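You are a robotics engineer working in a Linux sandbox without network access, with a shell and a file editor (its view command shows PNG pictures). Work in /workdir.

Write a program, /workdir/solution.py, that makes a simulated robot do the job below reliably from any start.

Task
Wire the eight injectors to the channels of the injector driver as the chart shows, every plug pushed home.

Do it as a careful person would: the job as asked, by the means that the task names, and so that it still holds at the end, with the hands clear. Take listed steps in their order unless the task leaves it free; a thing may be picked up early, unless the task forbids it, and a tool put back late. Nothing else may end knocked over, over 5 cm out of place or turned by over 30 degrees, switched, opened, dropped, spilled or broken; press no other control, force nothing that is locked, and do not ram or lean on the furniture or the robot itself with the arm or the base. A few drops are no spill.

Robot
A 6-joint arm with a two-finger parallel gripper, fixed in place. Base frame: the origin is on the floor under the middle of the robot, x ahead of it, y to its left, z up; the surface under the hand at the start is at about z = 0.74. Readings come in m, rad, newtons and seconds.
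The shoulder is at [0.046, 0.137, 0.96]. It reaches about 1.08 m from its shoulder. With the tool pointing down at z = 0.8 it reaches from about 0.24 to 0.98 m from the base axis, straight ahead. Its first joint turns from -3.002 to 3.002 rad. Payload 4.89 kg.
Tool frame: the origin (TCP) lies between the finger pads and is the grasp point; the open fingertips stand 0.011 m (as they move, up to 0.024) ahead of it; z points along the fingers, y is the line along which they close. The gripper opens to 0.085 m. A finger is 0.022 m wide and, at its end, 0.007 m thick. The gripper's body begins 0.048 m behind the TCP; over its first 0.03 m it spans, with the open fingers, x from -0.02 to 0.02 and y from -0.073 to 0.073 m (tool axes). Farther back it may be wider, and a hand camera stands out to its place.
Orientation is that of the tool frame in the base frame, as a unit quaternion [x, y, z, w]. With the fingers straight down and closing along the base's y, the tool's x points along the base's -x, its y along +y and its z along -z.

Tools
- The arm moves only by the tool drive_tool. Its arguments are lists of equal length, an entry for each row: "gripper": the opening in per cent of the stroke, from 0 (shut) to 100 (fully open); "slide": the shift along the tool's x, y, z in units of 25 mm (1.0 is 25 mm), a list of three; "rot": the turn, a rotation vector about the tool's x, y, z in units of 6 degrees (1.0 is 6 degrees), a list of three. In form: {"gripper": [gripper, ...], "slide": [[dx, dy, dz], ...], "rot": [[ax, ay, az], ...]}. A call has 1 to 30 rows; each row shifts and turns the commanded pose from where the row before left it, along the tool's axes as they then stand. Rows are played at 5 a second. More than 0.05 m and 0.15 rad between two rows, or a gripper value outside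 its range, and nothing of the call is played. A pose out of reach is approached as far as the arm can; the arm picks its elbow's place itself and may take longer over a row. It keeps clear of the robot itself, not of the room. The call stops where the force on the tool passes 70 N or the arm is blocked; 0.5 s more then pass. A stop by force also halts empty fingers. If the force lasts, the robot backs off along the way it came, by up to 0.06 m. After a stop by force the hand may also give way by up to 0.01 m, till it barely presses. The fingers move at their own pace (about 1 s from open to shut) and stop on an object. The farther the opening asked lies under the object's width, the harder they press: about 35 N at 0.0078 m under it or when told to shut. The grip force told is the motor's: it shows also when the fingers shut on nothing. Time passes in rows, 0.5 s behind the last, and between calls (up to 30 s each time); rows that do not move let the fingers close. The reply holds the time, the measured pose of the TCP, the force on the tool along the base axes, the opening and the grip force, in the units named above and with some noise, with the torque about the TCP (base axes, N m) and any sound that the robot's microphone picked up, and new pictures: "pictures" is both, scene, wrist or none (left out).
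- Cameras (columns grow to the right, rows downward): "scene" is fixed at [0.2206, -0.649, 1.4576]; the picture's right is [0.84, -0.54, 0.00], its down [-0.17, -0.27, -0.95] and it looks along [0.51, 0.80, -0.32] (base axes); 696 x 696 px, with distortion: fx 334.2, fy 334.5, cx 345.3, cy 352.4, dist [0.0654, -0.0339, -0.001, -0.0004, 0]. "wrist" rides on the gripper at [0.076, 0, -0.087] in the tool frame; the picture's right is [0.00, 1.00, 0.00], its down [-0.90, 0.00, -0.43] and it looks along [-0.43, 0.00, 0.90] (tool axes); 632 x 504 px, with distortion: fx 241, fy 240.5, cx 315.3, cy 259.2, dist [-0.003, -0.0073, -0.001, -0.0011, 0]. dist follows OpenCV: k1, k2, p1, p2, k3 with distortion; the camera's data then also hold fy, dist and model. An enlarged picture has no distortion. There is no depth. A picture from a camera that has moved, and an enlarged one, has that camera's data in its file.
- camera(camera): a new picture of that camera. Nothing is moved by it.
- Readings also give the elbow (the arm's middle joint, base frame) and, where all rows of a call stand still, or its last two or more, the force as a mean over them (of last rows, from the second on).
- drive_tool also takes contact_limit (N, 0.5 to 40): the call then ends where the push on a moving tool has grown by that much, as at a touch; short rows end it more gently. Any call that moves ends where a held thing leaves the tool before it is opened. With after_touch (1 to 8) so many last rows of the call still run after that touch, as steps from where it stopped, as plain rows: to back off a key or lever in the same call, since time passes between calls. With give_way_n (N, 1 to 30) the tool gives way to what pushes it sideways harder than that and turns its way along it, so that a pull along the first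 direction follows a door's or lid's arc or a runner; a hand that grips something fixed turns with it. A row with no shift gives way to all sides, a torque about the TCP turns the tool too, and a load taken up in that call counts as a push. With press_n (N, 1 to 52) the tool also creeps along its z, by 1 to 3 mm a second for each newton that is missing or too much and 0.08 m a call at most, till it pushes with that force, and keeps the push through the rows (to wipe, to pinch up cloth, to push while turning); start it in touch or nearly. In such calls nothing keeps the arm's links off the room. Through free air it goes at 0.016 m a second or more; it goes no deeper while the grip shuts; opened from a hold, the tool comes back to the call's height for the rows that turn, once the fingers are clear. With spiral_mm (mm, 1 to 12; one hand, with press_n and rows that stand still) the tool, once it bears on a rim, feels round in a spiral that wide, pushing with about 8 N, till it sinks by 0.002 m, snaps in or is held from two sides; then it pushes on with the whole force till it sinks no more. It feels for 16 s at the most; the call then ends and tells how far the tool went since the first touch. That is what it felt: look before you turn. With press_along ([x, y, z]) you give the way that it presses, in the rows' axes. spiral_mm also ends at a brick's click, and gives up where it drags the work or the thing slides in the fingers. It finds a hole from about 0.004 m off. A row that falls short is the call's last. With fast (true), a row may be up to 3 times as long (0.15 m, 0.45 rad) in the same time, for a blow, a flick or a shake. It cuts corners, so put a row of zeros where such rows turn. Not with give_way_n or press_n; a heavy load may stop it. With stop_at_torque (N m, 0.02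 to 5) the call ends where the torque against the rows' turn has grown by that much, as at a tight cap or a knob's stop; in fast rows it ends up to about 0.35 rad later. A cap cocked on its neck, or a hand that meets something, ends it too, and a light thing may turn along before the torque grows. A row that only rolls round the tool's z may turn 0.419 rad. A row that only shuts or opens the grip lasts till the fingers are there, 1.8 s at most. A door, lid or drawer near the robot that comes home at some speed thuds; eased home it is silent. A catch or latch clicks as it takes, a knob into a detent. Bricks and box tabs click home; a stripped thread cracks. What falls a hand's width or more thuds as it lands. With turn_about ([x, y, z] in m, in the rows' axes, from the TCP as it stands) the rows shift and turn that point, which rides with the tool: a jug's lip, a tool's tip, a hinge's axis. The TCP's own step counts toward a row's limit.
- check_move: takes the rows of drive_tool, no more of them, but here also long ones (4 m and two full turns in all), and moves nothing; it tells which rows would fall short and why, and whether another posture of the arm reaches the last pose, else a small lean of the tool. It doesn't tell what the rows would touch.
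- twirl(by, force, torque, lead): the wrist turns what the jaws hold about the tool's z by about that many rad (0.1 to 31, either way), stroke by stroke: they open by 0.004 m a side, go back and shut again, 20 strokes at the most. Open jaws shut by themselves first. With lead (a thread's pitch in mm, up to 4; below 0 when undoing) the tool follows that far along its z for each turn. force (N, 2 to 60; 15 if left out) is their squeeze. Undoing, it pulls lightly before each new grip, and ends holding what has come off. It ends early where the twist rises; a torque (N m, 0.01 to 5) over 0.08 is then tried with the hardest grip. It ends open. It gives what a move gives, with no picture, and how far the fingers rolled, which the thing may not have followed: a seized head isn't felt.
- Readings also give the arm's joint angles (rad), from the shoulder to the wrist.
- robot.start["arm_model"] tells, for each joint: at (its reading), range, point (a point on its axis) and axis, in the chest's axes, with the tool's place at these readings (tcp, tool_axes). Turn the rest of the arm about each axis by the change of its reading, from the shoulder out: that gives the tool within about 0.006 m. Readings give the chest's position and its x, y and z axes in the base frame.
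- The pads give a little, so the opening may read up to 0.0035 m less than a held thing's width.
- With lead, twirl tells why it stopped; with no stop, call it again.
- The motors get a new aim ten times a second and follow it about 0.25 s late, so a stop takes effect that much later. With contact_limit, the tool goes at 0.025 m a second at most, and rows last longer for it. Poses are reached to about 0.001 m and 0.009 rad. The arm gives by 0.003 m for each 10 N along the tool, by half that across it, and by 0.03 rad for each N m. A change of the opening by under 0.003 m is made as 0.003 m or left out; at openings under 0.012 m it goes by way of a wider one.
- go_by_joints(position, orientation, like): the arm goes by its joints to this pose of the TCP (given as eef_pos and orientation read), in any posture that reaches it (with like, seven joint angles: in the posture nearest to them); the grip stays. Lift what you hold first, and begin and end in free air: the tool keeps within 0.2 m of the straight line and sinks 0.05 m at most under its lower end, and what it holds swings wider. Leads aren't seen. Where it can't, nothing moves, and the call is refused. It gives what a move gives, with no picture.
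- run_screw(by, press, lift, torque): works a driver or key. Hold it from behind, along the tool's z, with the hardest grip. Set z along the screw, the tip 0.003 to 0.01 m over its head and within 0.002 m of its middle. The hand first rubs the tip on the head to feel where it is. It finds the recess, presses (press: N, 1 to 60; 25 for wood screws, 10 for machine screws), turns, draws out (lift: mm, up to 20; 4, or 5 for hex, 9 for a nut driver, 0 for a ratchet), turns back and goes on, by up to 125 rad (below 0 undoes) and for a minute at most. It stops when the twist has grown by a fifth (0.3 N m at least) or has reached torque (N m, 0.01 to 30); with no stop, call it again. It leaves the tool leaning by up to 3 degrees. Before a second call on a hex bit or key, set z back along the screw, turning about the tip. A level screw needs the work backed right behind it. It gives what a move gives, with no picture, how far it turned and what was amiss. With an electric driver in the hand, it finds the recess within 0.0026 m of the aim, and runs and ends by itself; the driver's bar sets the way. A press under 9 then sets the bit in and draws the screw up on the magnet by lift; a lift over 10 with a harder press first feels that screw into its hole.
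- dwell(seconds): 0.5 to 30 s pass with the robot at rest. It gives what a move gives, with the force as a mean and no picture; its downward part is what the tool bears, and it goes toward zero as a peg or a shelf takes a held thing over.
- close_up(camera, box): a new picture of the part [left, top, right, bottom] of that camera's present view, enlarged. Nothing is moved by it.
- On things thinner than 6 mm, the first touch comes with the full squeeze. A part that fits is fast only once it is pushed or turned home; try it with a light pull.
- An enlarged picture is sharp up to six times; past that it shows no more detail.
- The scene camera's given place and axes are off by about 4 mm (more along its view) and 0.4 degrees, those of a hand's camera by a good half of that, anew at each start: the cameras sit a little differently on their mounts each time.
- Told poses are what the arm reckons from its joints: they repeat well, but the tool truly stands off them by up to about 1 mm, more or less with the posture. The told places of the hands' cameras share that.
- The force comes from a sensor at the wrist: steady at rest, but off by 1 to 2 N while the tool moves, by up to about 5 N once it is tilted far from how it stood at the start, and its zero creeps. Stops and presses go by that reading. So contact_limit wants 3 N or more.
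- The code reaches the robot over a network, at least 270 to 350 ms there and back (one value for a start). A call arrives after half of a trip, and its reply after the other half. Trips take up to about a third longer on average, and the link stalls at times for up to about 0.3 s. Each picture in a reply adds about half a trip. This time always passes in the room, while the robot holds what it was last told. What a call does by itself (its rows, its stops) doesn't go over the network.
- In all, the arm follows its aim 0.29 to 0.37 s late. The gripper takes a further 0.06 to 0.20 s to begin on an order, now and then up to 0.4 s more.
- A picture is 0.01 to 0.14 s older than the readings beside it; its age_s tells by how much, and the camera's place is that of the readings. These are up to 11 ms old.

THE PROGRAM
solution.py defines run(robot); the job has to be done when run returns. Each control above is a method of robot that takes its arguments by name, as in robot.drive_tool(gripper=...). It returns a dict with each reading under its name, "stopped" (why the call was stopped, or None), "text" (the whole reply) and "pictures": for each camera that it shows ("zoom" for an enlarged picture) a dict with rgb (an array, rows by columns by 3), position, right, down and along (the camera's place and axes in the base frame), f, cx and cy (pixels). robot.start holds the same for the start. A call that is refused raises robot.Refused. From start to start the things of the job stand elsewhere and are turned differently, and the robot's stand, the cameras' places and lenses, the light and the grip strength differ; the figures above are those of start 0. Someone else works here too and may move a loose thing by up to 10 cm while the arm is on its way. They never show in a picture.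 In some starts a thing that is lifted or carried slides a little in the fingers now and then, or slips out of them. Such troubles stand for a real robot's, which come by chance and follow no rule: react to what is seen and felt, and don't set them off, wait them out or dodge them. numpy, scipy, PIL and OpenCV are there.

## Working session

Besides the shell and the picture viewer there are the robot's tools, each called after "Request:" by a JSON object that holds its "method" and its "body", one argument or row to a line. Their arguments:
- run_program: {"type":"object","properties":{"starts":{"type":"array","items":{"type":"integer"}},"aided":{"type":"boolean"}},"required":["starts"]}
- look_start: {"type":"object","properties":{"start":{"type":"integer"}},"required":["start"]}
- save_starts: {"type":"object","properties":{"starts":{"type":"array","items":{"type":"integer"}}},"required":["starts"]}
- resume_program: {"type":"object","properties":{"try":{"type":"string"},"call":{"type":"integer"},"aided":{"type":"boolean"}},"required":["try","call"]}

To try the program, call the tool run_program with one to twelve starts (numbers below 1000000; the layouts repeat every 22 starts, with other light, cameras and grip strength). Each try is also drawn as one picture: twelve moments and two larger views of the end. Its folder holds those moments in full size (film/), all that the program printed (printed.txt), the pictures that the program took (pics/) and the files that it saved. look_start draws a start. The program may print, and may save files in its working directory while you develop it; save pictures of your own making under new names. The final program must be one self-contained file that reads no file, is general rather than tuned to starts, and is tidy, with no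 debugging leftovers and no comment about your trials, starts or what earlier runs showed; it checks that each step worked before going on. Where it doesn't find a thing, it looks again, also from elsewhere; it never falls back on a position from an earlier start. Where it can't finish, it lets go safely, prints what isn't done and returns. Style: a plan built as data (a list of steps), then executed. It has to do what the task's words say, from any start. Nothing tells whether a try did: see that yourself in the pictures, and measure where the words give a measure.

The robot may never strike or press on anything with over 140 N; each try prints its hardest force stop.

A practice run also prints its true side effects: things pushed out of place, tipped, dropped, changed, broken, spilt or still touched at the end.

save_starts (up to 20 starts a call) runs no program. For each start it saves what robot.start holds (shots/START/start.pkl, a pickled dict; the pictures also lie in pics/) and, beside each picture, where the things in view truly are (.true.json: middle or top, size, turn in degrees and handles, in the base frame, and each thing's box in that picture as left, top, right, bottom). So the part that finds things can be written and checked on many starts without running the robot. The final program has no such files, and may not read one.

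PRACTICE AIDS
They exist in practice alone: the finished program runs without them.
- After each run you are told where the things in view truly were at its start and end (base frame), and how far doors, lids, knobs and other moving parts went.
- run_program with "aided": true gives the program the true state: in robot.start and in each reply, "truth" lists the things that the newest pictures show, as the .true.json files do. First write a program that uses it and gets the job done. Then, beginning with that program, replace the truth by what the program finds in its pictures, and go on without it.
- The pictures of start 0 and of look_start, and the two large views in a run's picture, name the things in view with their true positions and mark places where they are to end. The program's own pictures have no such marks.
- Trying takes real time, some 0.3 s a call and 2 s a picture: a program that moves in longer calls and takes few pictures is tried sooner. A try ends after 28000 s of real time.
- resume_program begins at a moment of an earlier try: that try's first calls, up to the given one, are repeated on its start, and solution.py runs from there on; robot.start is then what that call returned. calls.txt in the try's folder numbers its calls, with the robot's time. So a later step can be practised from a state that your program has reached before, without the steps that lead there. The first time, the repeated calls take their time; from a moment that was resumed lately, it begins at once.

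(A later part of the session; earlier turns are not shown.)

```bash
cd /workdir && ls src dev && wc -l src/* && cat src/00_head* src/10_geometry* src/20_arm*
```

```text
dev:
base0.py
build.sh
exp_common.py
exp_lift.py
explore1.py
explore2.py
explore3.py
explore4.py
explore5.py
full1.py
full2.py
hooks.py
mont.py
sh.py
sol.py
survey1.py
survey2.py
survey3.py
t10.py
t9.py
t_chart.py
t_det.py
t_fing.py
t_held.py
t_pal.py
t_rig.py
t_trace.py
util.py
v1.py
v2.py
v3.py
v4.py

src:
00_head.py
10_geometry.py
20_arm.py
30_rig.py
40_plugs.py
50_bench.py
60_skills.py
70_job.py
   13 src/00_head.py
  187 src/10_geometry.py
  189 src/20_arm.py
  142 src/30_rig.py
  224 src/40_plugs.py
  143 src/50_bench.py
  179 src/60_skills.py
   94 src/70_job.py
 1171 total
"""Wires eight injectors to the channels of their driver as the chart shows."""

from collections import Counter
from dataclasses import dataclass
from functools import cached_property

import cv2
import numpy as np
from scipy import ndimage, optimize, sparse
from scipy.sparse.csgraph import dijkstra
from scipy.spatial.transform import Rotation


# --------------------------------------------------------------------------- geometry

UP = np.array([0.0, 0.0, 1.0])
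MM = 0.001


def unit(vector):
    return vector / np.linalg.norm(vector, axis=-1, keepdims=True)


def wrap(angle):
    return (angle + np.pi) % (2 * np.pi) - np.pi


def level(heading):
    """The level unit vector with this heading."""
    return np.array([np.cos(heading), np.sin(heading), 0.0])


def attitude(heading, pitch=0.0, roll=0.0):
    """Axes (columns: ahead, left, up) of a thing whose nose is raised by pitch; takes arrays too."""
    angles = np.stack(np.broadcast_arrays(heading, -np.asarray(pitch), roll), -1)
    return Rotation.from_euler("ZYX", angles).as_matrix()


def grid(*axes):
    """All combinations of the values, one a row."""
    return np.stack(np.meshgrid(*axes, indexing="ij"), -1).reshape(-1, len(axes))


def span(half, step):
    count = int(round(half / step))
    return np.arange(-count, count + 1) * step


def along_line(corners, step):
    """Points along a polyline and the line's direction at each."""
    corners = np.asarray(corners, float)
    points, directions = [], []
    for a, b in zip(corners, corners[1:]):
        count = max(1, int(round(np.linalg.norm(b - a) / step)))
        points.append(a + (np.arange(count)[:, None] + 0.5) / count * (b - a))
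        directions.append(np.tile(unit(b - a), (count, 1)))
    return np.vstack(points), np.vstack(directions)


def arc(centre, first, second, angles):
    """Points of the circle with these two radius vectors, and its direction at each."""
    cos, sin = np.cos(angles)[:, None], np.sin(angles)[:, None]
    return centre + cos * first + sin * second, unit(cos * second - sin * first)


def stacked(parts):
    """Joins a list of (points, directions, ...) tuples, column by column."""
    return tuple(np.vstack(column) for column in zip(*parts))


class Frame:
    """An origin and axes (columns) in the base frame."""

    def __init__(self, origin, axes):
        self.origin, self.axes = np.asarray(origin, float), np.asarray(axes, float)

    def to_base(self, points):
        return self.origin + np.asarray(points, float) @ self.axes.T

    def from_base(self, points):
        return (np.asarray(points, float) - self.origin) @ self.axes

    @property
    def ahead(self):
        return self.axes[:, 0]

    @property
    def heading(self):
        return float(np.arctan2(self.axes[1, 0], self.axes[0, 0]))

    @property
    def pitch(self):
        return float(np.arcsin(self.axes[2, 0]))


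# --------------------------------------------------------------------------- pictures

class View:
    """A picture with its camera, corrected by offset: a shift and a turn in the camera's axes."""

    def __init__(self, picture, offset=np.zeros(6)):
        self.rgb = picture.get("rgb")
        told = np.array([picture["right"], picture["down"], picture["along"]], float).T
        self.eye = np.asarray(picture["position"], float) + told @ offset[:3]
        self.axes = told @ Rotation.from_rotvec(offset[3:]).as_matrix()
        self.focal = np.array([picture["f"], picture.get("fy", picture["f"])], float)
        self.centre = np.array([picture["cx"], picture["cy"]], float)
        self.dist = picture.get("dist")

    def project(self, points):
        local = (np.asarray(points) - self.eye) @ self.axes
        xy = local[..., :2] / np.maximum(local[..., 2:], 1e-3)
        if self.dist is not None:
            k1, k2, p1, p2, k3 = self.dist
            x, y = xy[..., 0], xy[..., 1]
            r2 = np.minimum(x * x + y * y, 3.5)
            gain = 1 + r2 * (k1 + r2 * (k2 + r2 * k3))
            xy = np.stack([x * gain + 2 * p1 * x * y + p2 * (r2 + 2 * x * x),
                           y * gain + p1 * (r2 + 2 * y * y) + 2 * p2 * x * y], -1)
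        return xy * self.focal + self.centre

    def inside(self, pixels, margin=1):
        size = np.array(self.rgb.shape[1::-1])
        return np.all((pixels >= margin) & (pixels <= size - 1 - margin), -1)

    def scale(self, point):
        """Pixels to the metre at that point."""
        return self.focal[0] / ((point - self.eye) @ self.axes[:, 2])

    def normals(self, points, directions):
        """Pixels of the points of an edge, and the edge's normals in the picture."""
        pixels = self.project(points)
        tangent = unit(self.project(points + 1e-4 * directions) - pixels + 1e-12)
        return pixels, np.stack([-tangent[..., 1], tangent[..., 0]], -1)

    @cached_property
    def smooth(self):
        return cv2.GaussianBlur(self.rgb.astype(np.float32), (0, 0), 0.8) + 12.0

    @cached_property
    def tone(self):
        """Logarithmic colours, in which light and colour cast are mere offsets."""
        return np.log(self.smooth)

    def flat(self, frame, rows, columns, image=None):
        """The picture as it lies in the frame's xy plane, and where that plane is in view."""
        pixels = self.project(frame.to_base(grid(rows, columns, [0.0])))
        pixels = pixels.reshape(len(rows), len(columns), 2)
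        return sample(self.tone if image is None else image, pixels), self.inside(pixels)


def sample(image, pixels):
    """The image's values at an array of (column, row) places."""
    places = np.clip(pixels, -1e4, 1e4).astype(np.float32).reshape(-1, 2)
    width = 1024
    padded = np.resize(places, (len(places) // width + 1, width, 2))
    values = cv2.remap(image, padded, None, cv2.INTER_LINEAR, borderMode=cv2.BORDER_REPLICATE)
    return values.reshape(-1, *image.shape[2:])[:len(places)].reshape(pixels.shape[:-1] + image.shape[2:])


def fit_edges(view, model, start, sigma, reaches, floor=0.02):
    """Moves a model onto the picture's edges.

    model(values) gives points on its edges, their directions and, for each, the way the tone
    changes across it (zeros for any way). sigma tells how far each value may stray from start, and
    reaches how many pixels each round searches. Returns the values and the share of edges found.
    """
    start, sigma = np.asarray(start, float), np.asarray(sigma, float)
    values, found = start.copy(), 0.0
    for reach in reaches:
        points, directions, change = model(values)
        pixels, normals = view.normals(points, directions)
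        steps = span(reach + 1, 0.5)
        profile = sample(view.smooth, pixels[:, None] + steps[:, None] * normals[:, None])
        slope = (profile[:, 2:] - profile[:, :-2]) / profile.mean(1, keepdims=True)
        strength = np.where(change.any(1)[:, None], np.einsum("nsc,nc->ns", slope, change),
                            np.linalg.norm(slope, axis=2))
        steps = steps[1:-1]
        peak = (strength[:, 1:-1] >= strength[:, :-2]) & (strength[:, 1:-1] > strength[:, 2:])
        merit = peak * np.sqrt(np.maximum(strength[:, 1:-1], 0)) * np.exp(-(steps[1:-1] / reach) ** 2)
        best = 1 + merit.argmax(1)
        before, top, after = (strength[np.arange(len(best)), best + k] for k in (-1, 0, 1))
        offset = steps[best] + 0.25 * (before - after) / np.minimum(before - 2 * top + after, -1e-9)
        valid = (merit.max(1) > 0) & (top > floor) & view.inside(pixels, 2)
        offset = np.where(valid, offset, 0.0)
        trust = valid * np.minimum(top / (4 * floor), 1.0)
        jacobian = np.stack([
            np.sum((view.project(model(values + 1e-3 * sigma * axis)[0]) - pixels) * normals, 1) * 1e3
            for axis in np.eye(len(values))], 1)
        step = np.zeros(len(values))
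        for tolerance in (1.0, 0.5, 0.3, 0.3):
            miss = (offset - jacobian @ step) / max(tolerance * reach, 0.7)
            weight = trust / (1 + miss ** 2) ** 2 * 2 / reach ** 2
            step = np.linalg.solve(jacobian.T @ (jacobian * weight[:, None]) + np.eye(len(values)),
                                   jacobian.T @ (weight * offset) - (values - start) / sigma)
        values = values + step * sigma
        found = float(np.mean(valid & (np.abs(offset - jacobian @ step) < 1.5)))
    return values, found


# --------------------------------------------------------------------------- the arm
# A pose of the hand is a Frame at the TCP: ahead is the way the camera faces, up is up the fingers.

TOOL_AXES = np.diag([-1.0, 1.0, -1.0])
STROKE = 0.0853
ROW_SHIFT, ROW_TURN = 0.048, 0.14
UPPER_ARM, FOREARM, WRIST_SIDE, WRIST_AHEAD, HAND_LENGTH = 0.425, 0.392, 0.134, 0.100, 0.242


class Setback(Exception):
    """A step did not work as planned."""


def hand_pose(place, heading, pitch=0.0, roll=0.0):
    """Fingers down, rolled about the heading, then leaning forward by pitch."""
    return Frame(place, Rotation.from_euler("ZXY", [heading, roll, -pitch]).as_matrix())


def shifted(pose, shift):
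    return Frame(pose.origin + shift, pose.axes)


class Arm:
    """Drives the hand to poses in the base frame and takes pictures with its camera."""

    def __init__(self, robot):
        self.robot = robot
        self.reading = robot.start
        model = robot.start["arm_model"]
        self.shoulder = np.array(model["point"][0]) + robot.start["chest position"]
        self.wrist_range = model["range"][-1][1]
        self.aim = self.pose
        self.opening = STROKE
        self.sounds = []
        self.lens = {k: v for k, v in robot.start["pictures"]["wrist"].items() if k != "rgb"}
        self.picture_size = np.array(robot.start["pictures"]["wrist"]["rgb"].shape[1::-1])
        start = Frame(self.pose.origin, np.array(model["tool_axes"]).T @ TOOL_AXES)
        camera = View(self.lens)
        self.mount = Frame(start.from_base(camera.eye), start.axes.T @ camera.axes)
        self.camera_offset = np.zeros(6)

    @property
    def pose(self):
        axes = Rotation.from_quat(self.reading["orientation"]).as_matrix()
        return Frame(self.reading["eef_pos"], axes @ TOOL_AXES)

    @property
    def force(self):
        return np.array(self.reading.get("mean force", self.reading["force"]))

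    @property
    def width(self):
        return self.reading["width"]

    def posture(self, pose):
        """For this pose: the first and the last joint's angle, and where the forearm ends."""
        wrist = pose.to_base([0, 0, HAND_LENGTH]) - self.shoulder
        base = np.arctan2(wrist[1], wrist[0]) - np.arcsin(min(1.0, WRIST_SIDE / np.hypot(*wrist[:2])))
        side = level(base + np.pi / 2)
        ahead = unit(np.cross(side, pose.axes[:, 2]))
        twist = np.arctan2(ahead @ pose.axes[:, 1], ahead @ pose.axes[:, 0])
        return base, twist, wrist - WRIST_AHEAD * ahead - WRIST_SIDE * side

    def reaches(self, pose, spare=0.008):
        """Whether the arm gets there with reach to spare and its elbow clear of the robot's body."""
        base, twist, forearm_end = self.posture(pose)
        reach = np.linalg.norm(forearm_end)
        if not 0.17 < reach < UPPER_ARM + FOREARM - spare or abs(twist) > self.wrist_range - 0.05:
            return False
        bend = np.arccos((UPPER_ARM ** 2 + reach ** 2 - FOREARM ** 2) / (2 * UPPER_ARM * reach))
        lean_back = bend - np.arctan2(forearm_end @ level(base), forearm_end[2])
        return lean_back < 0.55 and UPPER_ARM * np.sin(lean_back) * abs(np.sin(base)) < 0.08

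    def nearest_reached(self, pose, most_lean=0):
        """The pose, leaning out by up to so many degrees and drawn towards the middle of the arm's
        range as far as need be."""
        out = unit((pose.origin - self.shoulder) * [1, 1, 0])
        inward = self.shoulder + 0.55 * out + 0.05 * UP - pose.origin
        poses = (Frame(pose.origin + part * inward, Rotation.from_rotvec(lean * np.cross(out, UP)).as_matrix() @ pose.axes)
                 for part, lean in grid(np.linspace(0, 1, 41), np.radians(np.arange(0, most_lean + 1, 10))))
        return next((near for near in poses if self.reaches(near, 0.015)), pose)

    def path(self, start, end, pace):
        """Poses from start to end, a row apart, turning the way round that the wrist allows."""
        first, last = (Rotation.from_matrix(pose.axes).as_euler("ZXY") for pose in (start, end))
        (base0, twist0, _), (base1, twist1, _) = self.posture(start), self.posture(end)
        expected = (base1 - base0) - (twist1 - twist0)
        turn = last - first
        turn[0] = expected + wrap(turn[0] - expected)
        shift = end.origin - start.origin
        turned = np.hypot(abs(turn[0]) + abs(turn[1] * np.sin(first[2])), np.linalg.norm(turn[1:]))
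        count = max(1, int(np.ceil(max(np.linalg.norm(shift) / pace, turned / ROW_TURN))))
        return [Frame(start.origin + part * shift, Rotation.from_euler("ZXY", first + part * turn).as_matrix())
                for part in np.arange(1, count + 1) / count]

    def move(self, *poses, opening=None, pace=ROW_SHIFT, rest=0, **options):
        """Goes through the poses in straight lines, then rests some rows. False if it was stopped."""
        if opening is not None:
            self.opening = opening
        steps = [self.aim]
        for pose in poses:
            steps += self.path(steps[-1], pose, pace)
        steps += [steps[-1]] * rest
        for first in range(0, len(steps) - 1, 30):
            pairs = list(zip(steps[first:first + 30], steps[first + 1:first + 31]))
            self.note(self.robot.drive_tool(
                gripper=[min(100.0, 100 * self.opening / STROKE)] * len(pairs),
                slide=[(TOOL_AXES @ a.from_base(b.origin) / 0.025).tolist() for a, b in pairs],
                rot=[(TOOL_AXES @ Rotation.from_matrix(a.axes.T @ b.axes).as_rotvec(degrees=True) / 6).tolist()
                     for a, b in pairs], **options))
            self.aim = pairs[-1][1]
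            if self.reading["stopped"]:
                self.aim = self.pose
                return False
        self.correct_aim()
        return True

    def correct_aim(self):
        """Keeps the reckoned aim from drifting off the arm's own, which shows where nothing pushes."""
        if np.linalg.norm(self.force) < 2.0:
            turn = Rotation.from_matrix(self.pose.axes @ self.aim.axes.T).as_rotvec()
            self.aim = Frame(self.aim.origin + 0.3 * (self.pose.origin - self.aim.origin),
                             Rotation.from_rotvec(0.3 * turn).as_matrix() @ self.aim.axes)

    def go(self, *poses, **options):
        """A move through free air, which has to arrive."""
        if not self.move(*poses, **options):
            raise Setback(f"the arm stopped: {self.reading['stopped']}")
        if np.linalg.norm(self.pose.origin - poses[-1].origin) > 0.005:
            self.aim = self.pose
            raise Setback("the arm fell short")

    def note(self, reading):
        self.reading = reading
        self.sounds += [line for line in reading["text"].splitlines() if line.startswith("heard")]

    def heard(self, sound):
        """How often that sound has been heard so far."""
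        return sum(line.count(sound) for line in self.sounds)

    def camera_at(self, pose):
        """The hand camera, without a picture, as it stands in this pose."""
        right, down, along = (pose.axes @ self.mount.axes).T
        place = pose.to_base(self.mount.origin)
        return View({**self.lens, "position": place, "right": right, "down": down, "along": along},
                    self.camera_offset)

    def look(self, points=None, margin=0.0):
        """A picture, enlarged so that it holds the points with a margin (in metres) round them."""
        if points is None:
            return View(self.robot.camera(camera="wrist")["pictures"]["wrist"], self.camera_offset)
        camera = self.camera_at(self.pose)
        points = np.atleast_2d(points)
        pixels = camera.project(points)
        low, high = pixels.min(0), pixels.max(0)
        size = high - low + 2 * margin * abs(camera.scale(points.mean(0)))
        size = self.picture_size * np.clip(np.max(size / self.picture_size), 1 / 6, 1)
        corner = np.clip((low + high - size) / 2, 0, self.picture_size - size)
        reply = self.robot.close_up(camera="wrist", box=[int(v) for v in (*corner, *(corner + size))])
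        return View(reply["pictures"]["zoom"], self.camera_offset)


def finger_outline(width):
    """The edges of the two open fingertips that the hand camera sees, in the hand's frame."""
    half, tip, thick, corner = 0.0109, -0.011, 0.0066, 0.005
    parts = []
    for side in (1, -1):
        inner, outer = side * width / 2, side * (width / 2 + thick)
        brow = corner * np.array([0.17, 0, 0.44]) + [-half, 0, tip]
        parts += [along_line([[half, inner, 0.015], [half, inner, tip + corner]], MM),
                  arc([half - corner, inner, tip + corner], [corner, 0, 0], [0, 0, -corner], np.arange(0.1, 1.5, 0.17)),
                  along_line([[half - corner, inner, tip], [corner - half, inner, tip]], MM),
                  along_line([brow + [0, inner + side * MM, 0], brow + [0, outer - side * MM, 0]], 0.5 * MM),
                  along_line([[-half, outer, tip + corner], [-half, outer, 0.015]], MM)]
    return stacked(parts)


def camera_offset(view, hand, width):
    """How the camera truly sits on its mount, from the open fingertips, and the share of them found."""
    points, directions = finger_outline(width)
    points, directions = hand.to_base(points) - view.eye, directions @ hand.axes.T

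    def model(offset):
        turn = view.axes @ Rotation.from_rotvec(offset[3:]).as_matrix() @ view.axes.T
        return view.eye + (points - view.axes @ offset[:3]) @ turn, directions @ turn, np.zeros_like(points)

    return fit_edges(view, model, np.zeros(6), [0.003] * 3 + [0.004] * 3, (30, 20, 15, 8, 4, 2, 1.5))
```

```bash
cd /workdir && cat src/60_skills*
```

```text
# --------------------------------------------------------------------------- handling plugs

GRIP_BACK, FINGER_REACH, FINGER_ROOM = 0.018, 0.0236, 0.009
HOVER, STANDOFF, HOIST_HEIGHT = 0.06, 0.012, 0.5
CARRY_PACE = 0.03
GIVE = 0.00032


def raised(pose, height):
    """The pose drawn back along the fingers."""
    return shifted(pose, height * pose.axes[:, 2])


class Hand:
    """Takes plugs off the table, carries them and pushes them home."""

    def __init__(self, bench):
        self.bench, self.arm = bench, bench.arm
        self.plug = self.held = None
        self.way_back = []

    def pose_for(self, target):
        """The hand's pose that puts the held plug on the target frame."""
        axes = target.axes @ self.held.axes.T
        return Frame(target.origin - axes @ self.held.origin, axes)

    def laying_pose(self, place):
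        """The hand's pose that holds the plug just over a place of the rig's frame, facing the rig."""
        return self.bench.over_rig(*place[:2], FINGER_REACH + 0.011, 6)

    def grasp_for(self, plug):
        """The most upright grasp that the arm reaches clear of the rig, the fingertips clear of cords."""
        side = (plug.shape.width + FINGER_ROOM) / 2 + 0.0066
        leans = grid([6, 0, 14, 22, -8], span(28, 4), span(12, 6))
        for pitch, roll, turn in np.radians(leans[np.argsort(np.abs(leans - [6, 0, 0]) @ [1, 1.2, 1.5])]):
            pose = hand_pose(plug.frame.to_base([-GRIP_BACK, 0, 0]), plug.frame.heading + turn, pitch, roll)
            tips = pose.to_base(grid([-0.011, 0.011], [0, -side, side], [-FINGER_REACH]))[:, 2] - TABLE_Z
            pose = raised(pose, max(0.0047 - tips[::3].min(), 0.001 - tips.min()) / pose.axes[2, 2])
            if all(self.arm.reaches(p) and self.bench.clearance(p) > 0.003 for p in (pose, raised(pose, HOVER))):
                return pose
        raise Setback(f"the {plug.name} cannot be reached")

    def pick(self, plug):
        """Grips the plug where a close look shows it."""
        arm = self.arm
        self.bench.travel(raised(self.grasp_for(plug), HOVER), opening=0.05, rest=1)
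        for _ in range(3):
            seen = self.bench.examine(plug.colour, plug.middle)
            if seen.score < SURE or seen.shape.kind != plug.shape.kind:
                raise Setback(f"the {plug.name} is not where it was")
            turned = abs(wrap(seen.frame.heading - plug.frame.heading))
            moved = np.linalg.norm(seen.middle - plug.middle) + 0.04 * turned
            plug, grasp = seen, self.grasp_for(seen)
            if moved < 0.01:
                return self.grip(plug, grasp)
            self.bench.travel(raised(grasp, HOVER), rest=1)
        raise Setback(f"the looks at the {plug.name} do not agree")

    def grip(self, plug, grasp):
        arm = self.arm
        arm.go(raised(grasp, 0.025), opening=plug.shape.width + FINGER_ROOM, pace=0.02)
        arm.move(grasp, contact_limit=8)
        if np.linalg.norm(arm.pose.origin - grasp.origin) > 0.004:
            raise Setback("the fingers met something on their way down")
        arm.move(opening=0, rest=2)
        if not -0.0025 < arm.width - plug.shape.width < 0.002:
            raise Setback(f"the grip did not close on the {plug.name}")
        pitch = np.arcsin(arm.pose.axes[:, 2] @ plug.frame.ahead)
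        self.plug, self.held = plug, Frame(arm.pose.from_base(plug.frame.origin) * [1, 0, 1], attitude(0, pitch))
        self.way_back = [raised(grasp, 0.002)]

    def carry(self, *poses, **options):
        """Goes through the poses with the plug, and keeps them as the way back."""
        self.way_back += poses
        self.arm.go(*poses, **{"pace": CARRY_PACE, **options})

    def round_corner(self, height, most_lean=0):
        """The stop that takes a plug from beside the rig to its front, if it needs one."""
        x, y, _ = self.bench.rig.from_base(self.plug.middle)
        if x < -0.04 or abs(y) < 0.19:
            return []
        turn = np.degrees(wrap(self.plug.frame.heading - self.bench.rig.heading))
        stop = self.bench.over_rig(-0.07, np.sign(y) * max(abs(y), 0.25), height, 6, turn)
        return [self.arm.nearest_reached(stop, most_lean)]

    def draw_to(self, place):
        """Draws the lead over the table till the held plug is low over that place."""
        self.carry(raised(self.arm.aim, 0.035), *self.round_corner(0.07), raised(self.laying_pose(place), 0.025))

    def hoist_to(self, place):
        """Lifts the lead till it hangs free of all others, and lets it down at that place."""
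        arm, low = self.arm, self.laying_pose(place)
        rising = [shifted(arm.aim, height * UP) for height in np.linspace(0.1, HOIST_HEIGHT, 5)]
        sinking = [shifted(low, height * UP) for height in np.linspace(0.4, 0.1, 4)]
        rising, sinking = ([arm.nearest_reached(pose, 60) for pose in poses] for poses in (rising, sinking))
        self.carry(raised(arm.aim, 0.03), *rising, rest=3)
        self.carry(*self.round_corner(HOIST_HEIGHT, 60), sinking[0], rest=4)
        self.way_back = [low]
        self.carry(*sinking[1:], raised(low, 0.025), pace=0.02)

    def bring_before(self, index):
        """Brings the held plug up before its socket."""
        bench, shape = self.bench, self.plug.shape
        if shape.kind == "pin":
            self.way_back = [self.laying_pose([-0.09, SOCKET_Y[index] + 0.04 * np.sign(SOCKET_Y[index])])]
            stops = [bench.over_rig(-0.075, SOCKET_Y[index], 0.06, 6)]
        else:
            stops = [raised(self.arm.aim, 0.035), *self.round_corner(0.07)]
            stops += [shifted(stops[-1], 0.07 * UP), bench.over_rig(0.01, SOCKET_Y[index], TRAVEL_HEIGHT, 6)]
        before = shifted(bench.socket(shape.kind, index), -(shape.contact[0] + STANDOFF) * bench.rig.ahead)
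        self.carry(stops[0], *map(self.arm.nearest_reached, stops[1:]), self.pose_for(before), rest=1)

    def line_up(self, index):
        """Measures the socket and the plug in the fingers in one picture; gives the socket's frame."""
        arm, shape = self.arm, self.plug.shape
        socket = self.bench.socket(shape.kind, index)
        view = arm.look([socket.origin, arm.pose.to_base(self.held.to_base([-0.04, 0, 0]))], 0.012)
        seen, found = fit_socket(view, socket, shape.kind, arm.pose, arm.width)
        socket = seen if found > 0.4 else socket
        self.held, found = fit_held_plug(view, arm.pose, self.held, shape)
        if found < 0.55 or self.held.origin[0] < 0.0125 or abs(self.held.pitch + 0.1) > 0.25:
            raise Setback(f"the {self.plug.name} has shifted in the fingers")
        return socket

    def advance(self, socket, depth, pace):
        """Aims the plug's shoulder at that depth in the socket; gives the depth reached and the push."""
        arm = self.arm
        if not arm.move(self.pose_for(shifted(socket, depth * socket.ahead)), pace=pace, rest=2):
            raise Setback(f"the arm stopped: {arm.reading['stopped']}")
        return socket.from_base(arm.pose.to_base(self.held.origin))[0], -arm.force @ socket.ahead

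    def feel_in(self, socket):
        """Feels for the opening round where the contact bears; gives the socket's frame as felt."""
        arm = self.arm
        arm.move(rest=3, press_n=13, spiral_mm=4, press_along=(TOOL_AXES @ (socket.ahead @ arm.pose.axes)).tolist())
        arm.aim = shifted(arm.pose, -GIVE * arm.force)
        at = socket.from_base(arm.pose.to_base(self.held.origin))
        if at[0] < 0.003 - self.plug.shape.contact[0] or np.hypot(*at[1:]) > 0.005:
            raise Setback(f"the {self.plug.name} missed its socket")
        return Frame(socket.to_base(at * [0, 1, 1]), socket.axes)

    def push_home(self, index):
        """Enters the contact in its socket and pushes till the plug clicks."""
        arm, length = self.arm, self.plug.shape.contact[0]
        socket = self.line_up(index)
        clicks = arm.heard("snap")
        self.advance(socket, -length - 0.003, 0.005)
        if self.advance(socket, -length + 0.005, 0.003)[1] > 11:
            socket = self.feel_in(socket)
        for push in (22, 32, 42, 52):
            depth, _ = self.advance(socket, push * GIVE, 0.004)
            if arm.heard("snap") > clicks:
                self.advance(socket, depth + 0.001, 0.005)
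                return self.let_go()
        raise Setback(f"the {self.plug.name} did not click")

    def let_go(self):
        arm = self.arm
        arm.move(opening=max(arm.width, PIN.width) + FINGER_ROOM, rest=2)
        self.plug = self.held = None
        arm.move(arm.nearest_reached(raised(arm.aim, 0.05)))

    def lay_down(self):
        """Takes the plug back the way it came, to the last place where it can lie, and lets go."""
        arm = self.arm
        nearest = np.argmin([np.linalg.norm(pose.origin - arm.pose.origin) for pose in self.way_back])
        stops = self.way_back[nearest::-1]
        if len(stops) == 1 or arm.move(*stops[:-1], pace=CARRY_PACE):
            arm.move(stops[-1], contact_limit=6)
        self.let_go()

    def come_free(self):
        """Ends whatever the hand was about, so that it is empty and clear."""
        if self.plug is not None and self.arm.width > 0.008:
            self.lay_down()
        elif self.arm.opening < 0.04:
            self.let_go()
```

```bash
cd /workdir && cat src/50_bench* src/70_job* dev/full2.py dev/hooks.py
```

```text
# --------------------------------------------------------------------------- the bench

TRAVEL_HEIGHT = 0.21
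SURE = 0.42
HAND_BALLS = np.array([[x, side * y, z, radius] for side in (1, -1) for x, y, z, radius in (
    (0.006, 0.016, -0.016, 0.005), (-0.006, 0.016, -0.016, 0.005), (0, 0.016, 0.0, 0.011), (0, 0.028, 0.018, 0.014),
    (0, 0.040, 0.042, 0.016), (0, 0.048, 0.07, 0.02), (0, 0, 0.10, 0.04), (0, 0, 0.15, 0.042), (0, 0, 0.2, 0.045),
    (0, 0, 0.26, 0.065), (-0.08, 0.006, 0.097, 0.026))])


class Bench:
    """What is known of the workplace, and the looking that finds it out."""

    def __init__(self, arm):
        self.arm = arm
        self.rig = self.chart = self.palette = self.wiring = None

    def over_rig(self, x, y, z, pitch=0.0, turn=0.0):
        """A pose of the hand in the rig's frame, angles in degrees."""
        return hand_pose(self.rig.to_base([x, y, z]), self.rig.heading + np.radians(turn), np.radians(pitch))

    def socket(self, kind, index):
        return Frame(self.rig.to_base(socket_place(kind, index)), self.rig.axes)

    def distance(self, points):
        """How far the points are from the rig and the chart."""
        boxes = [(self.rig, low, high) for low, high in RIG_BOXES]
        if self.chart is not None:
            boxes.append((self.chart, (0, -CHART_SIZE[1] / 2, -0.03), (CHART_SIZE[0], CHART_SIZE[1] / 2, 0.002)))
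        local = [(frame.from_base(points), low, high) for frame, low, high in boxes]
        return np.min([np.linalg.norm(p - np.clip(p, low, high), axis=-1) for p, low, high in local], 0)

    def clearance(self, pose):
        return float(np.min(self.distance(pose.to_base(HAND_BALLS[:, :3])) - HAND_BALLS[:, 3]))

    def travel(self, pose, **options):
        """Takes the empty hand to the pose, over the top of the rig and its leads."""
        def raised(low):
            return self.arm.nearest_reached(shifted(low, max(0.0, TABLE_Z + TRAVEL_HEIGHT - low.origin[2]) * UP))

        stops = [raised(end) for end in (self.arm.aim, pose) if end.origin[2] < TABLE_Z + TRAVEL_HEIGHT - 0.01]
        self.arm.go(*stops, pose, **options)

    def view_from(self, pose, points, margin=0.0):
        self.travel(self.arm.nearest_reached(pose), opening=STROKE, rest=1)
        return self.arm.look(points, margin)

    def find_rig(self):
        """Spots the driver from above, sets the camera right and measures the rig by its rings."""
        arm = self.arm
        azimuth = np.arctan2(*(arm.pose.origin - arm.shoulder)[1::-1])
        arm.go(hand_pose(arm.shoulder + 0.55 * level(azimuth) + 0.18 * UP, arm.pose.heading), opening=STROKE)
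        for bearing in (np.clip(azimuth, -0.4, 0.4), 0.5, -0.2, -0.7, 1.0):
            arm.go(hand_pose(arm.shoulder + 0.44 * level(bearing) + 0.28 * UP, bearing, 0.1), rest=1)
            view = arm.look()
            self.rig, score = spot_driver(view)
            if score > 0.33 and self.measure_rig():
                return
        raise Setback("the injector driver was not found")

    def measure_rig(self):
        arm = self.arm
        tips = [[-0.011, -0.05, -0.011], [-0.011, 0.05, -0.011], [0.011, 0, 0.012]]
        self.travel(self.over_rig(-0.13, 0, 0.08), rest=1)
        offset, found = camera_offset(arm.look(arm.pose.to_base(tips), 0.008), arm.pose, arm.width)
        if found < 0.7:
            return False
        arm.camera_offset = arm.camera_offset + offset
        arm.go(arm.nearest_reached(self.over_rig(-0.08, 0, 0.15, 35)), rest=1)
        view = arm.look([self.socket("pin", k).origin for k in (0, 7)], 0.03)
        self.rig, found = fit_rig(view, self.rig)
        bare = self.rig.to_base(grid(np.linspace(-0.08, -0.015, 10), span(0.13, 0.01), [0]))
        self.palette = Palette(np.median(sample(view.tone, view.project(bare)), 0))
        return found > 0.9

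    def study_chart(self):
        """Finds the chart and reads from it which injector belongs to each channel."""
        for x, y, z, pitch in ((0.09, 0, 0.40, 35), (0.05, 0.1, 0.36, 30), (0.05, -0.1, 0.36, 30)):
            chart, score = find_chart(self.view_from(self.over_rig(x, y, z, pitch), None), self.rig)
            if score < 0.2:
                continue
            view = self.arm.look(chart.to_base(grid([LETTER_ROW, NUMBER_ROW], CHART_Y, [0])), 0.04)
            chart, score = find_chart(view, self.rig)
            self.wiring = read_chart(view, chart)
            if self.wiring is not None:
                self.chart = chart
                return
        raise Setback("the chart could not be read")

    def spot_plugs(self, view, maps, colours, centre, radius):
        """Rough places of plug bodies that lie on the table in the view, by colour."""
        ring = 0.022 * np.array([level(angle) for angle in np.radians(np.arange(0, 360, 20))]) - 0.011 * UP
        spots = {}
        for colour in colours:
            places = blobs(view, maps[colour], centre, radius)
            sight = places[:, None] + np.linspace(0, 0.6, 60)[:, None] * (view.eye - places[:, None])
            on_table = sample(maps["wood"], view.project(places[:, None] + ring)).mean(1) > 0.25
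            spots[colour] = places[on_table & (self.distance(sight).min(1) > 0)][:4]
        return {colour: places for colour, places in spots.items() if len(places)}

    def examine(self, colour, place):
        """The plug near that place, from an enlarged picture."""
        view = self.arm.look(place, 0.05)
        return fit_lying_plug(view, self.palette.paint(view), colour, place)

    def overlook(self, x, y):
        """A picture from above of the table round that place of the rig's frame."""
        place = self.rig.to_base([x, y, 0])
        view = self.view_from(self.over_rig(x + 0.015, y, 0.27), place, 0.17)
        return view, self.palette.paint(view), place

    def loose_plugs(self, view, maps, place, colours):
        """Yields the plugs, by kind, of each lead that shows, the lead nearest the table's front first."""
        spots = self.spot_plugs(view, maps, colours, place, 0.24)
        for colour in sorted(spots, key=lambda colour: self.rig.from_base(spots[colour][:2])[:, 0].mean()):
            plugs = {}
            for spot in spots[colour]:
                if len(plugs) < 2 and all(np.linalg.norm(spot - plug.middle) > 0.015 for plug in plugs.values()):
                    plug = self.examine(colour, spot)
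                    if plug.score > SURE:
                        plugs.setdefault(plug.shape.kind, plug)
            if plugs:
                yield plugs

    def lead_ends(self, plugs):
        """For each of a lead's plugs: how far the cord runs from it uncovered, and whether it lies apart."""
        if len(plugs) < 2:
            return [(plug, 0.0, False) for plug in plugs.values()]
        extent = [plug.frame.to_base([x, 0, 0]) for plug in plugs.values() for x in (0, -0.2)]
        view = self.arm.look(extent, 0.025)
        runs, touches = trace_lead(view, self.palette.paint(view), plugs["pin"], plugs["flat"])
        return [(plug, runs[kind], not touches) for kind, plug in plugs.items()]

    def free_place(self, view, maps, colour, index):
        """A bare place before the driver, outside that channel, for a hanging lead to come down on."""
        side = np.sign(SOCKET_Y[index])
        places = grid([-0.11, -0.09, -0.13], SOCKET_Y[index] + side * np.arange(0.06, 0.2, 0.01), [0])
        clutter = np.max([maps[other] for other in LEADS if other != colour], 0)
        around = self.rig.to_base(places[:, None] + grid(span(0.05, 0.003), span(0.055, 0.003), [0.005]))
        cost = sample(clutter, view.project(around)).mean(1) + 0.1 * np.linalg.norm(places - places[3], axis=1)
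        return places[cost.argmin()]


# --------------------------------------------------------------------------- the job

class Job:
    """The steps of the wiring, and what has been done of it."""

    def __init__(self, robot):
        self.arm = Arm(robot)
        self.bench = Bench(self.arm)
        self.hand = Hand(self.bench)
        self.lead_in = {}
        self.tries = Counter()

    def choose_plug(self, channel):
        """The plug by which a loose lead comes away best, whether that lead can be drawn over the
        table, and a free place for it before the channel."""
        bench, side = self.bench, np.sign(SOCKET_Y[channel])
        loose = [colour for colour in LEADS if colour not in self.lead_in.values()]
        options, traced, front = [], set(), None
        for near_side in (side, -side):
            for x, y in ((-0.06, 0.22), (0.14, 0.31), (-0.1, 0.38)):
                view, maps, place = bench.overlook(x, near_side * y)
                front = front or (view, maps)
                for plugs in bench.loose_plugs(view, maps, place, [colour for colour in loose if colour not in traced]):
                    if not any(near_side * bench.rig.from_base(plug.middle)[1] > -0.03 for plug in plugs.values()):
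                        continue
                    first = not options
                    for plug, run, apart in bench.lead_ends(plugs):
                        kind, (x, y, _) = plug.shape.kind, bench.rig.from_base(plug.middle)
                        merit = min(run, 0.5) + 0.05 * (kind == "pin") - 0.2 * self.tries[plug.name]
                        options.append((merit, plug, first and apart and near_side == side and (x < -0.02 or abs(y) > 0.22)))
                    if len(plugs) == 2:
                        traced.add(plug.colour)
                    if max(option[0] for option in options) > 0.52:
                        break
                if options and max(option[0] for option in options) > 0.52:
                    break
            if options:
                _, plug, free = max(options, key=lambda option: option[0])
                return plug, free, bench.free_place(*front, plug.colour, channel)
        raise Setback("no loose lead was found")

    def plug_channel(self, channel):
        """Takes a loose lead and pushes its pin plug into the channel."""
        hand = self.hand
        for _ in range(4):
            plug, free, place = self.choose_plug(channel)
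            self.tries[plug.name] += 1
            hand.pick(plug)
            if plug.shape.kind == "pin":
                break
            hand.hoist_to(place)
            hand.lay_down()
        else:
            raise Setback("no pin plug came free")
        self.tries[plug.name] -= 1
        if free:
            hand.draw_to([-0.075, SOCKET_Y[channel]])
        else:
            hand.hoist_to(place)
        hand.bring_before(channel)
        hand.push_home(channel)
        self.lead_in[channel] = plug.colour

    def find_flat(self, channel):
        bench, side = self.bench, np.sign(SOCKET_Y[channel])
        for x, y in ((-0.08, SOCKET_Y[channel] + side * 0.12), (0.08, side * 0.3), (-0.1, SOCKET_Y[channel] - side * 0.1)):
            view, maps, place = bench.overlook(x, y)
            for plugs in bench.loose_plugs(view, maps, place, [self.lead_in[channel]]):
                if "flat" in plugs:
                    return plugs["flat"], bench.free_place(view, maps, self.lead_in[channel], channel)
        raise Setback("the flat plug was not found")

    def plug_injector(self, channel):
        """Pushes the flat plug of the channel's lead into the injector that the chart gives."""
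        hand, injector = self.hand, self.bench.wiring[channel]
        for _ in range(3):
            plug, place = self.find_flat(channel)
            hand.pick(plug)
            if hand.plug.shape is FLAT:
                hand.bring_before(injector)
                return hand.push_home(injector)
            hand.draw_to(place)
            hand.let_go()
        raise Setback("the flat plug does not lie flat")


def wiring_order(wiring):
    """The channels from the middle outwards, so that no loop hangs in the way; long crossings late."""
    sides, order = [[3, 2, 1, 0], [4, 5, 6, 7]], []
    while any(sides):
        order.append(min(filter(None, sides), key=lambda side: abs(wiring[side[0]] - side[0])).pop(0))
    return order


_lu = Hand.line_up
OFF = {}
def line_up(self, index):
    s = _lu(self, index); d = OFF.pop((self.plug.shape.kind, index), None)
    return s if d is None else Frame(s.to_base(d), s.axes)
Hand.line_up = line_up
def run(robot):
    job = Job(Proxy(robot)); b = job.bench; bad = []
    def attempt(f, ch):
        for k in range(4):
            T('STEP', f.__name__, CHANNELS[ch])
            try: return f(ch)
            except Setback as e:
                T('SETBACK', e); bad.append(f'{f.__name__[5:9]} {CHANNELS[ch]} p{len(LOG)-1}: {str(e)[:60]}'); scene(job.arm, b.rig.to_base([-0.03, 0, 0.1]), 0.35); job.hand.come_free()
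        raise Setback('gave up')
    try:
        b.find_rig(); b.study_chart()
        k = int(b.rig.origin[0]*1e4) % 4
        d = np.array([[0, 0.003, 0], [0, 0, 0.003], [0, 0, -0.003], [0, -0.002, 0.002]][k]); OFF['pin', 4] = d; OFF['flat', 3] = d; T('OFFSET', d)
        for ch in wiring_order(b.wiring):
            attempt(job.plug_channel, ch); attempt(job.plug_injector, ch)
        print('ALL DONE')
    except Exception: traceback.print_exc(file=TR); print(traceback.format_exc().splitlines()[-1])
    try:
        b.view_from(b.over_rig(-0.1, 0, 0.3, 20), b.rig.to_base([-0.02, 0, 0.08]), 0.2)
    except Exception: traceback.print_exc(file=TR)
    print('snaps', job.arm.heard('snap'), 'pops', job.arm.heard('pop'), *bad[:4], sep='; ')
    save()


# ---- dev hooks
import pickle, sys, traceback
LOG = []; G = {}
TR = open('trace.txt', 'w')
def T(*a): print(f"{G['p'].t:6.1f} c{G['p'].n} p{len(LOG)-1}", *a, file=TR, flush=True)
class Proxy:
    def __init__(s, robot): s.r = robot; s.n = 0; s.start = robot.start; s.t = 0; s.last = None; G['p'] = s
    def __getattr__(s, name):
        f = getattr(s.r, name)
        def call(**k):
            s.n += 1; r = f(**k); s.t = r.get('t', s.t); s.last = r
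            h = [l for l in r['text'].splitlines() if l.startswith('heard')]
            if h and name != 'drive_tool': T('   SOUND in', name, h)
            return r
        return call
def callers(n=4):
    fr = sys._getframe(2); names = []
    while fr and len(names) < n: names.append(fr.f_code.co_name); fr = fr.f_back
    return names
def R(p): return np.round(G['b'].rig.from_base(p)*1000).astype(int).tolist() if G['b'].rig else np.round(p, 3).tolist()
def H(fr): return round(np.degrees(wrap(fr.heading - G['b'].rig.heading))) if G['b'].rig else 0
def wrapf(owner, name, after):
    f = owner[name] if isinstance(owner, dict) else getattr(owner, name)
    def g(*a, **k):
        r = f(*a, **k); after(r, *a, **k); return r
    if isinstance(owner, dict): owner[name] = g
    else: setattr(owner, name, g)
def note(**k): LOG[-1].update(k)
def a_look(v, self, points=None, margin=0.0):
    LOG.append(dict(n=self.robot.n, who=callers(5)[1:], pose=(self.pose.origin, self.pose.axes), width=self.width, offset=self.camera_offset.copy(), points=points))
wrapf(Arm, 'look', a_look)
def a_move(ok, self, *poses, **k):
    who = [w for w in callers(7)[1:] if w not in ('g', 'go', 'carry', 'travel')][0]
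    h = [l for l in self.reading['text'].splitlines() if l.startswith('heard')]
    if who == 'advance' and ok and not [x for x in h if 'snap' not in x]: return
    if who in ('view_from',) and ok and not h and np.linalg.norm(self.force) < 3: return
    T('   mv', who, R(self.pose.origin), H(self.pose), 'F', (self.force @ G['b'].rig.axes).round(1).tolist() if G['b'].rig else '', 'w', round(self.width*1e3, 1), *h, self.reading['stopped'] or '')
    if 'spiral_mm' in k: T('   TEXT', self.reading['text'][:600].replace('\n', ' | '))
wrapf(Arm, 'move', a_move)
wrapf(Palette, '__init__', lambda r, self, wood: setattr(self, 'wood', wood))
wrapf(Bench, '__init__', lambda r, self, arm: G.update(b=self))
wrapf(Bench, 'examine', lambda p, *a: (note(colour=p.colour, plug=(p.shape, p.frame.origin, p.frame.axes, p.score)[1:], kind=p.shape.kind, edge=p.shape is FLAT_ON_EDGE), T('  saw', p.name, 'EDGE' if p.shape is FLAT_ON_EDGE else '', R(p.middle), H(p.frame), round(p.score, 2))))
wrapf(globals(), 'trace_lead', lambda r, v, m, pin, flat: (note(colour=pin.colour, ends=[(p.frame.origin, p.frame.axes) for p in (pin, flat)]), T('  trace', pin.colour, np.round(list(r[0].values()), 3), 'touches' if r[1] else 'apart')))
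wrapf(globals(), 'fit_socket', lambda r, v, s, kind, *a: T('  socket', kind, (s.from_base(r[0].origin)*1e3).round(1), round(r[1], 2)))
def a_held(r, v, hand, held, sh):
    note(held=(held.origin, held.axes), kind=sh.kind); tip = [sh.contact[0], 0, 0]
    T('  held', sh.kind, (held.origin*1e3).round(1), 'tip', ((held.from_base(r[0].to_base(tip)) - tip)*1e3).round(1), Rotation.from_matrix(held.axes.T @ r[0].axes).as_euler('ZYX', degrees=True).round(1), round(r[1], 2))
wrapf(globals(), 'fit_held_plug', a_held)
wrapf(Hand, 'advance', lambda r, self, s, d, pace: T('   adv', round(d*1e3, 1), (s.from_base(self.arm.pose.to_base(self.held.origin))*1e3).round(1), (self.arm.force @ s.axes).round(1), round(self.arm.width*1e3, 1), *[l for l in self.arm.reading['text'].splitlines() if l.startswith('heard')]))
wrapf(Job, 'choose_plug', lambda r, self, ch: T(' chose', r[0].name, 'draw' if r[1] else 'hoist', np.round(np.array(r[2])*1e3)))
def save():
    bench = G['b']; fr = lambda f: None if f is None else (f.origin, f.axes)
    pickle.dump(dict(log=LOG, rig=fr(bench.rig), chart=fr(bench.chart), wood=getattr(bench.palette, 'wood', None)), open('log.pkl', 'wb'))
def scene(arm, point, half=0.25, tag=''):
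    cam = View(arm.robot.start['pictures']['scene']); u, v = cam.project(point); r = max(58, half*cam.scale(point))
    u, v = np.clip([u, v], r, 695 - r)
    arm.robot.close_up(camera='scene', box=[int(u-r), int(v-r), int(u+r), int(v+r)])
    LOG.append(dict(n=arm.robot.n, who=['scene' + tag, '', '', ''], pose=(arm.pose.origin, arm.pose.axes), width=arm.width, offset=np.zeros(6), points=None))
```

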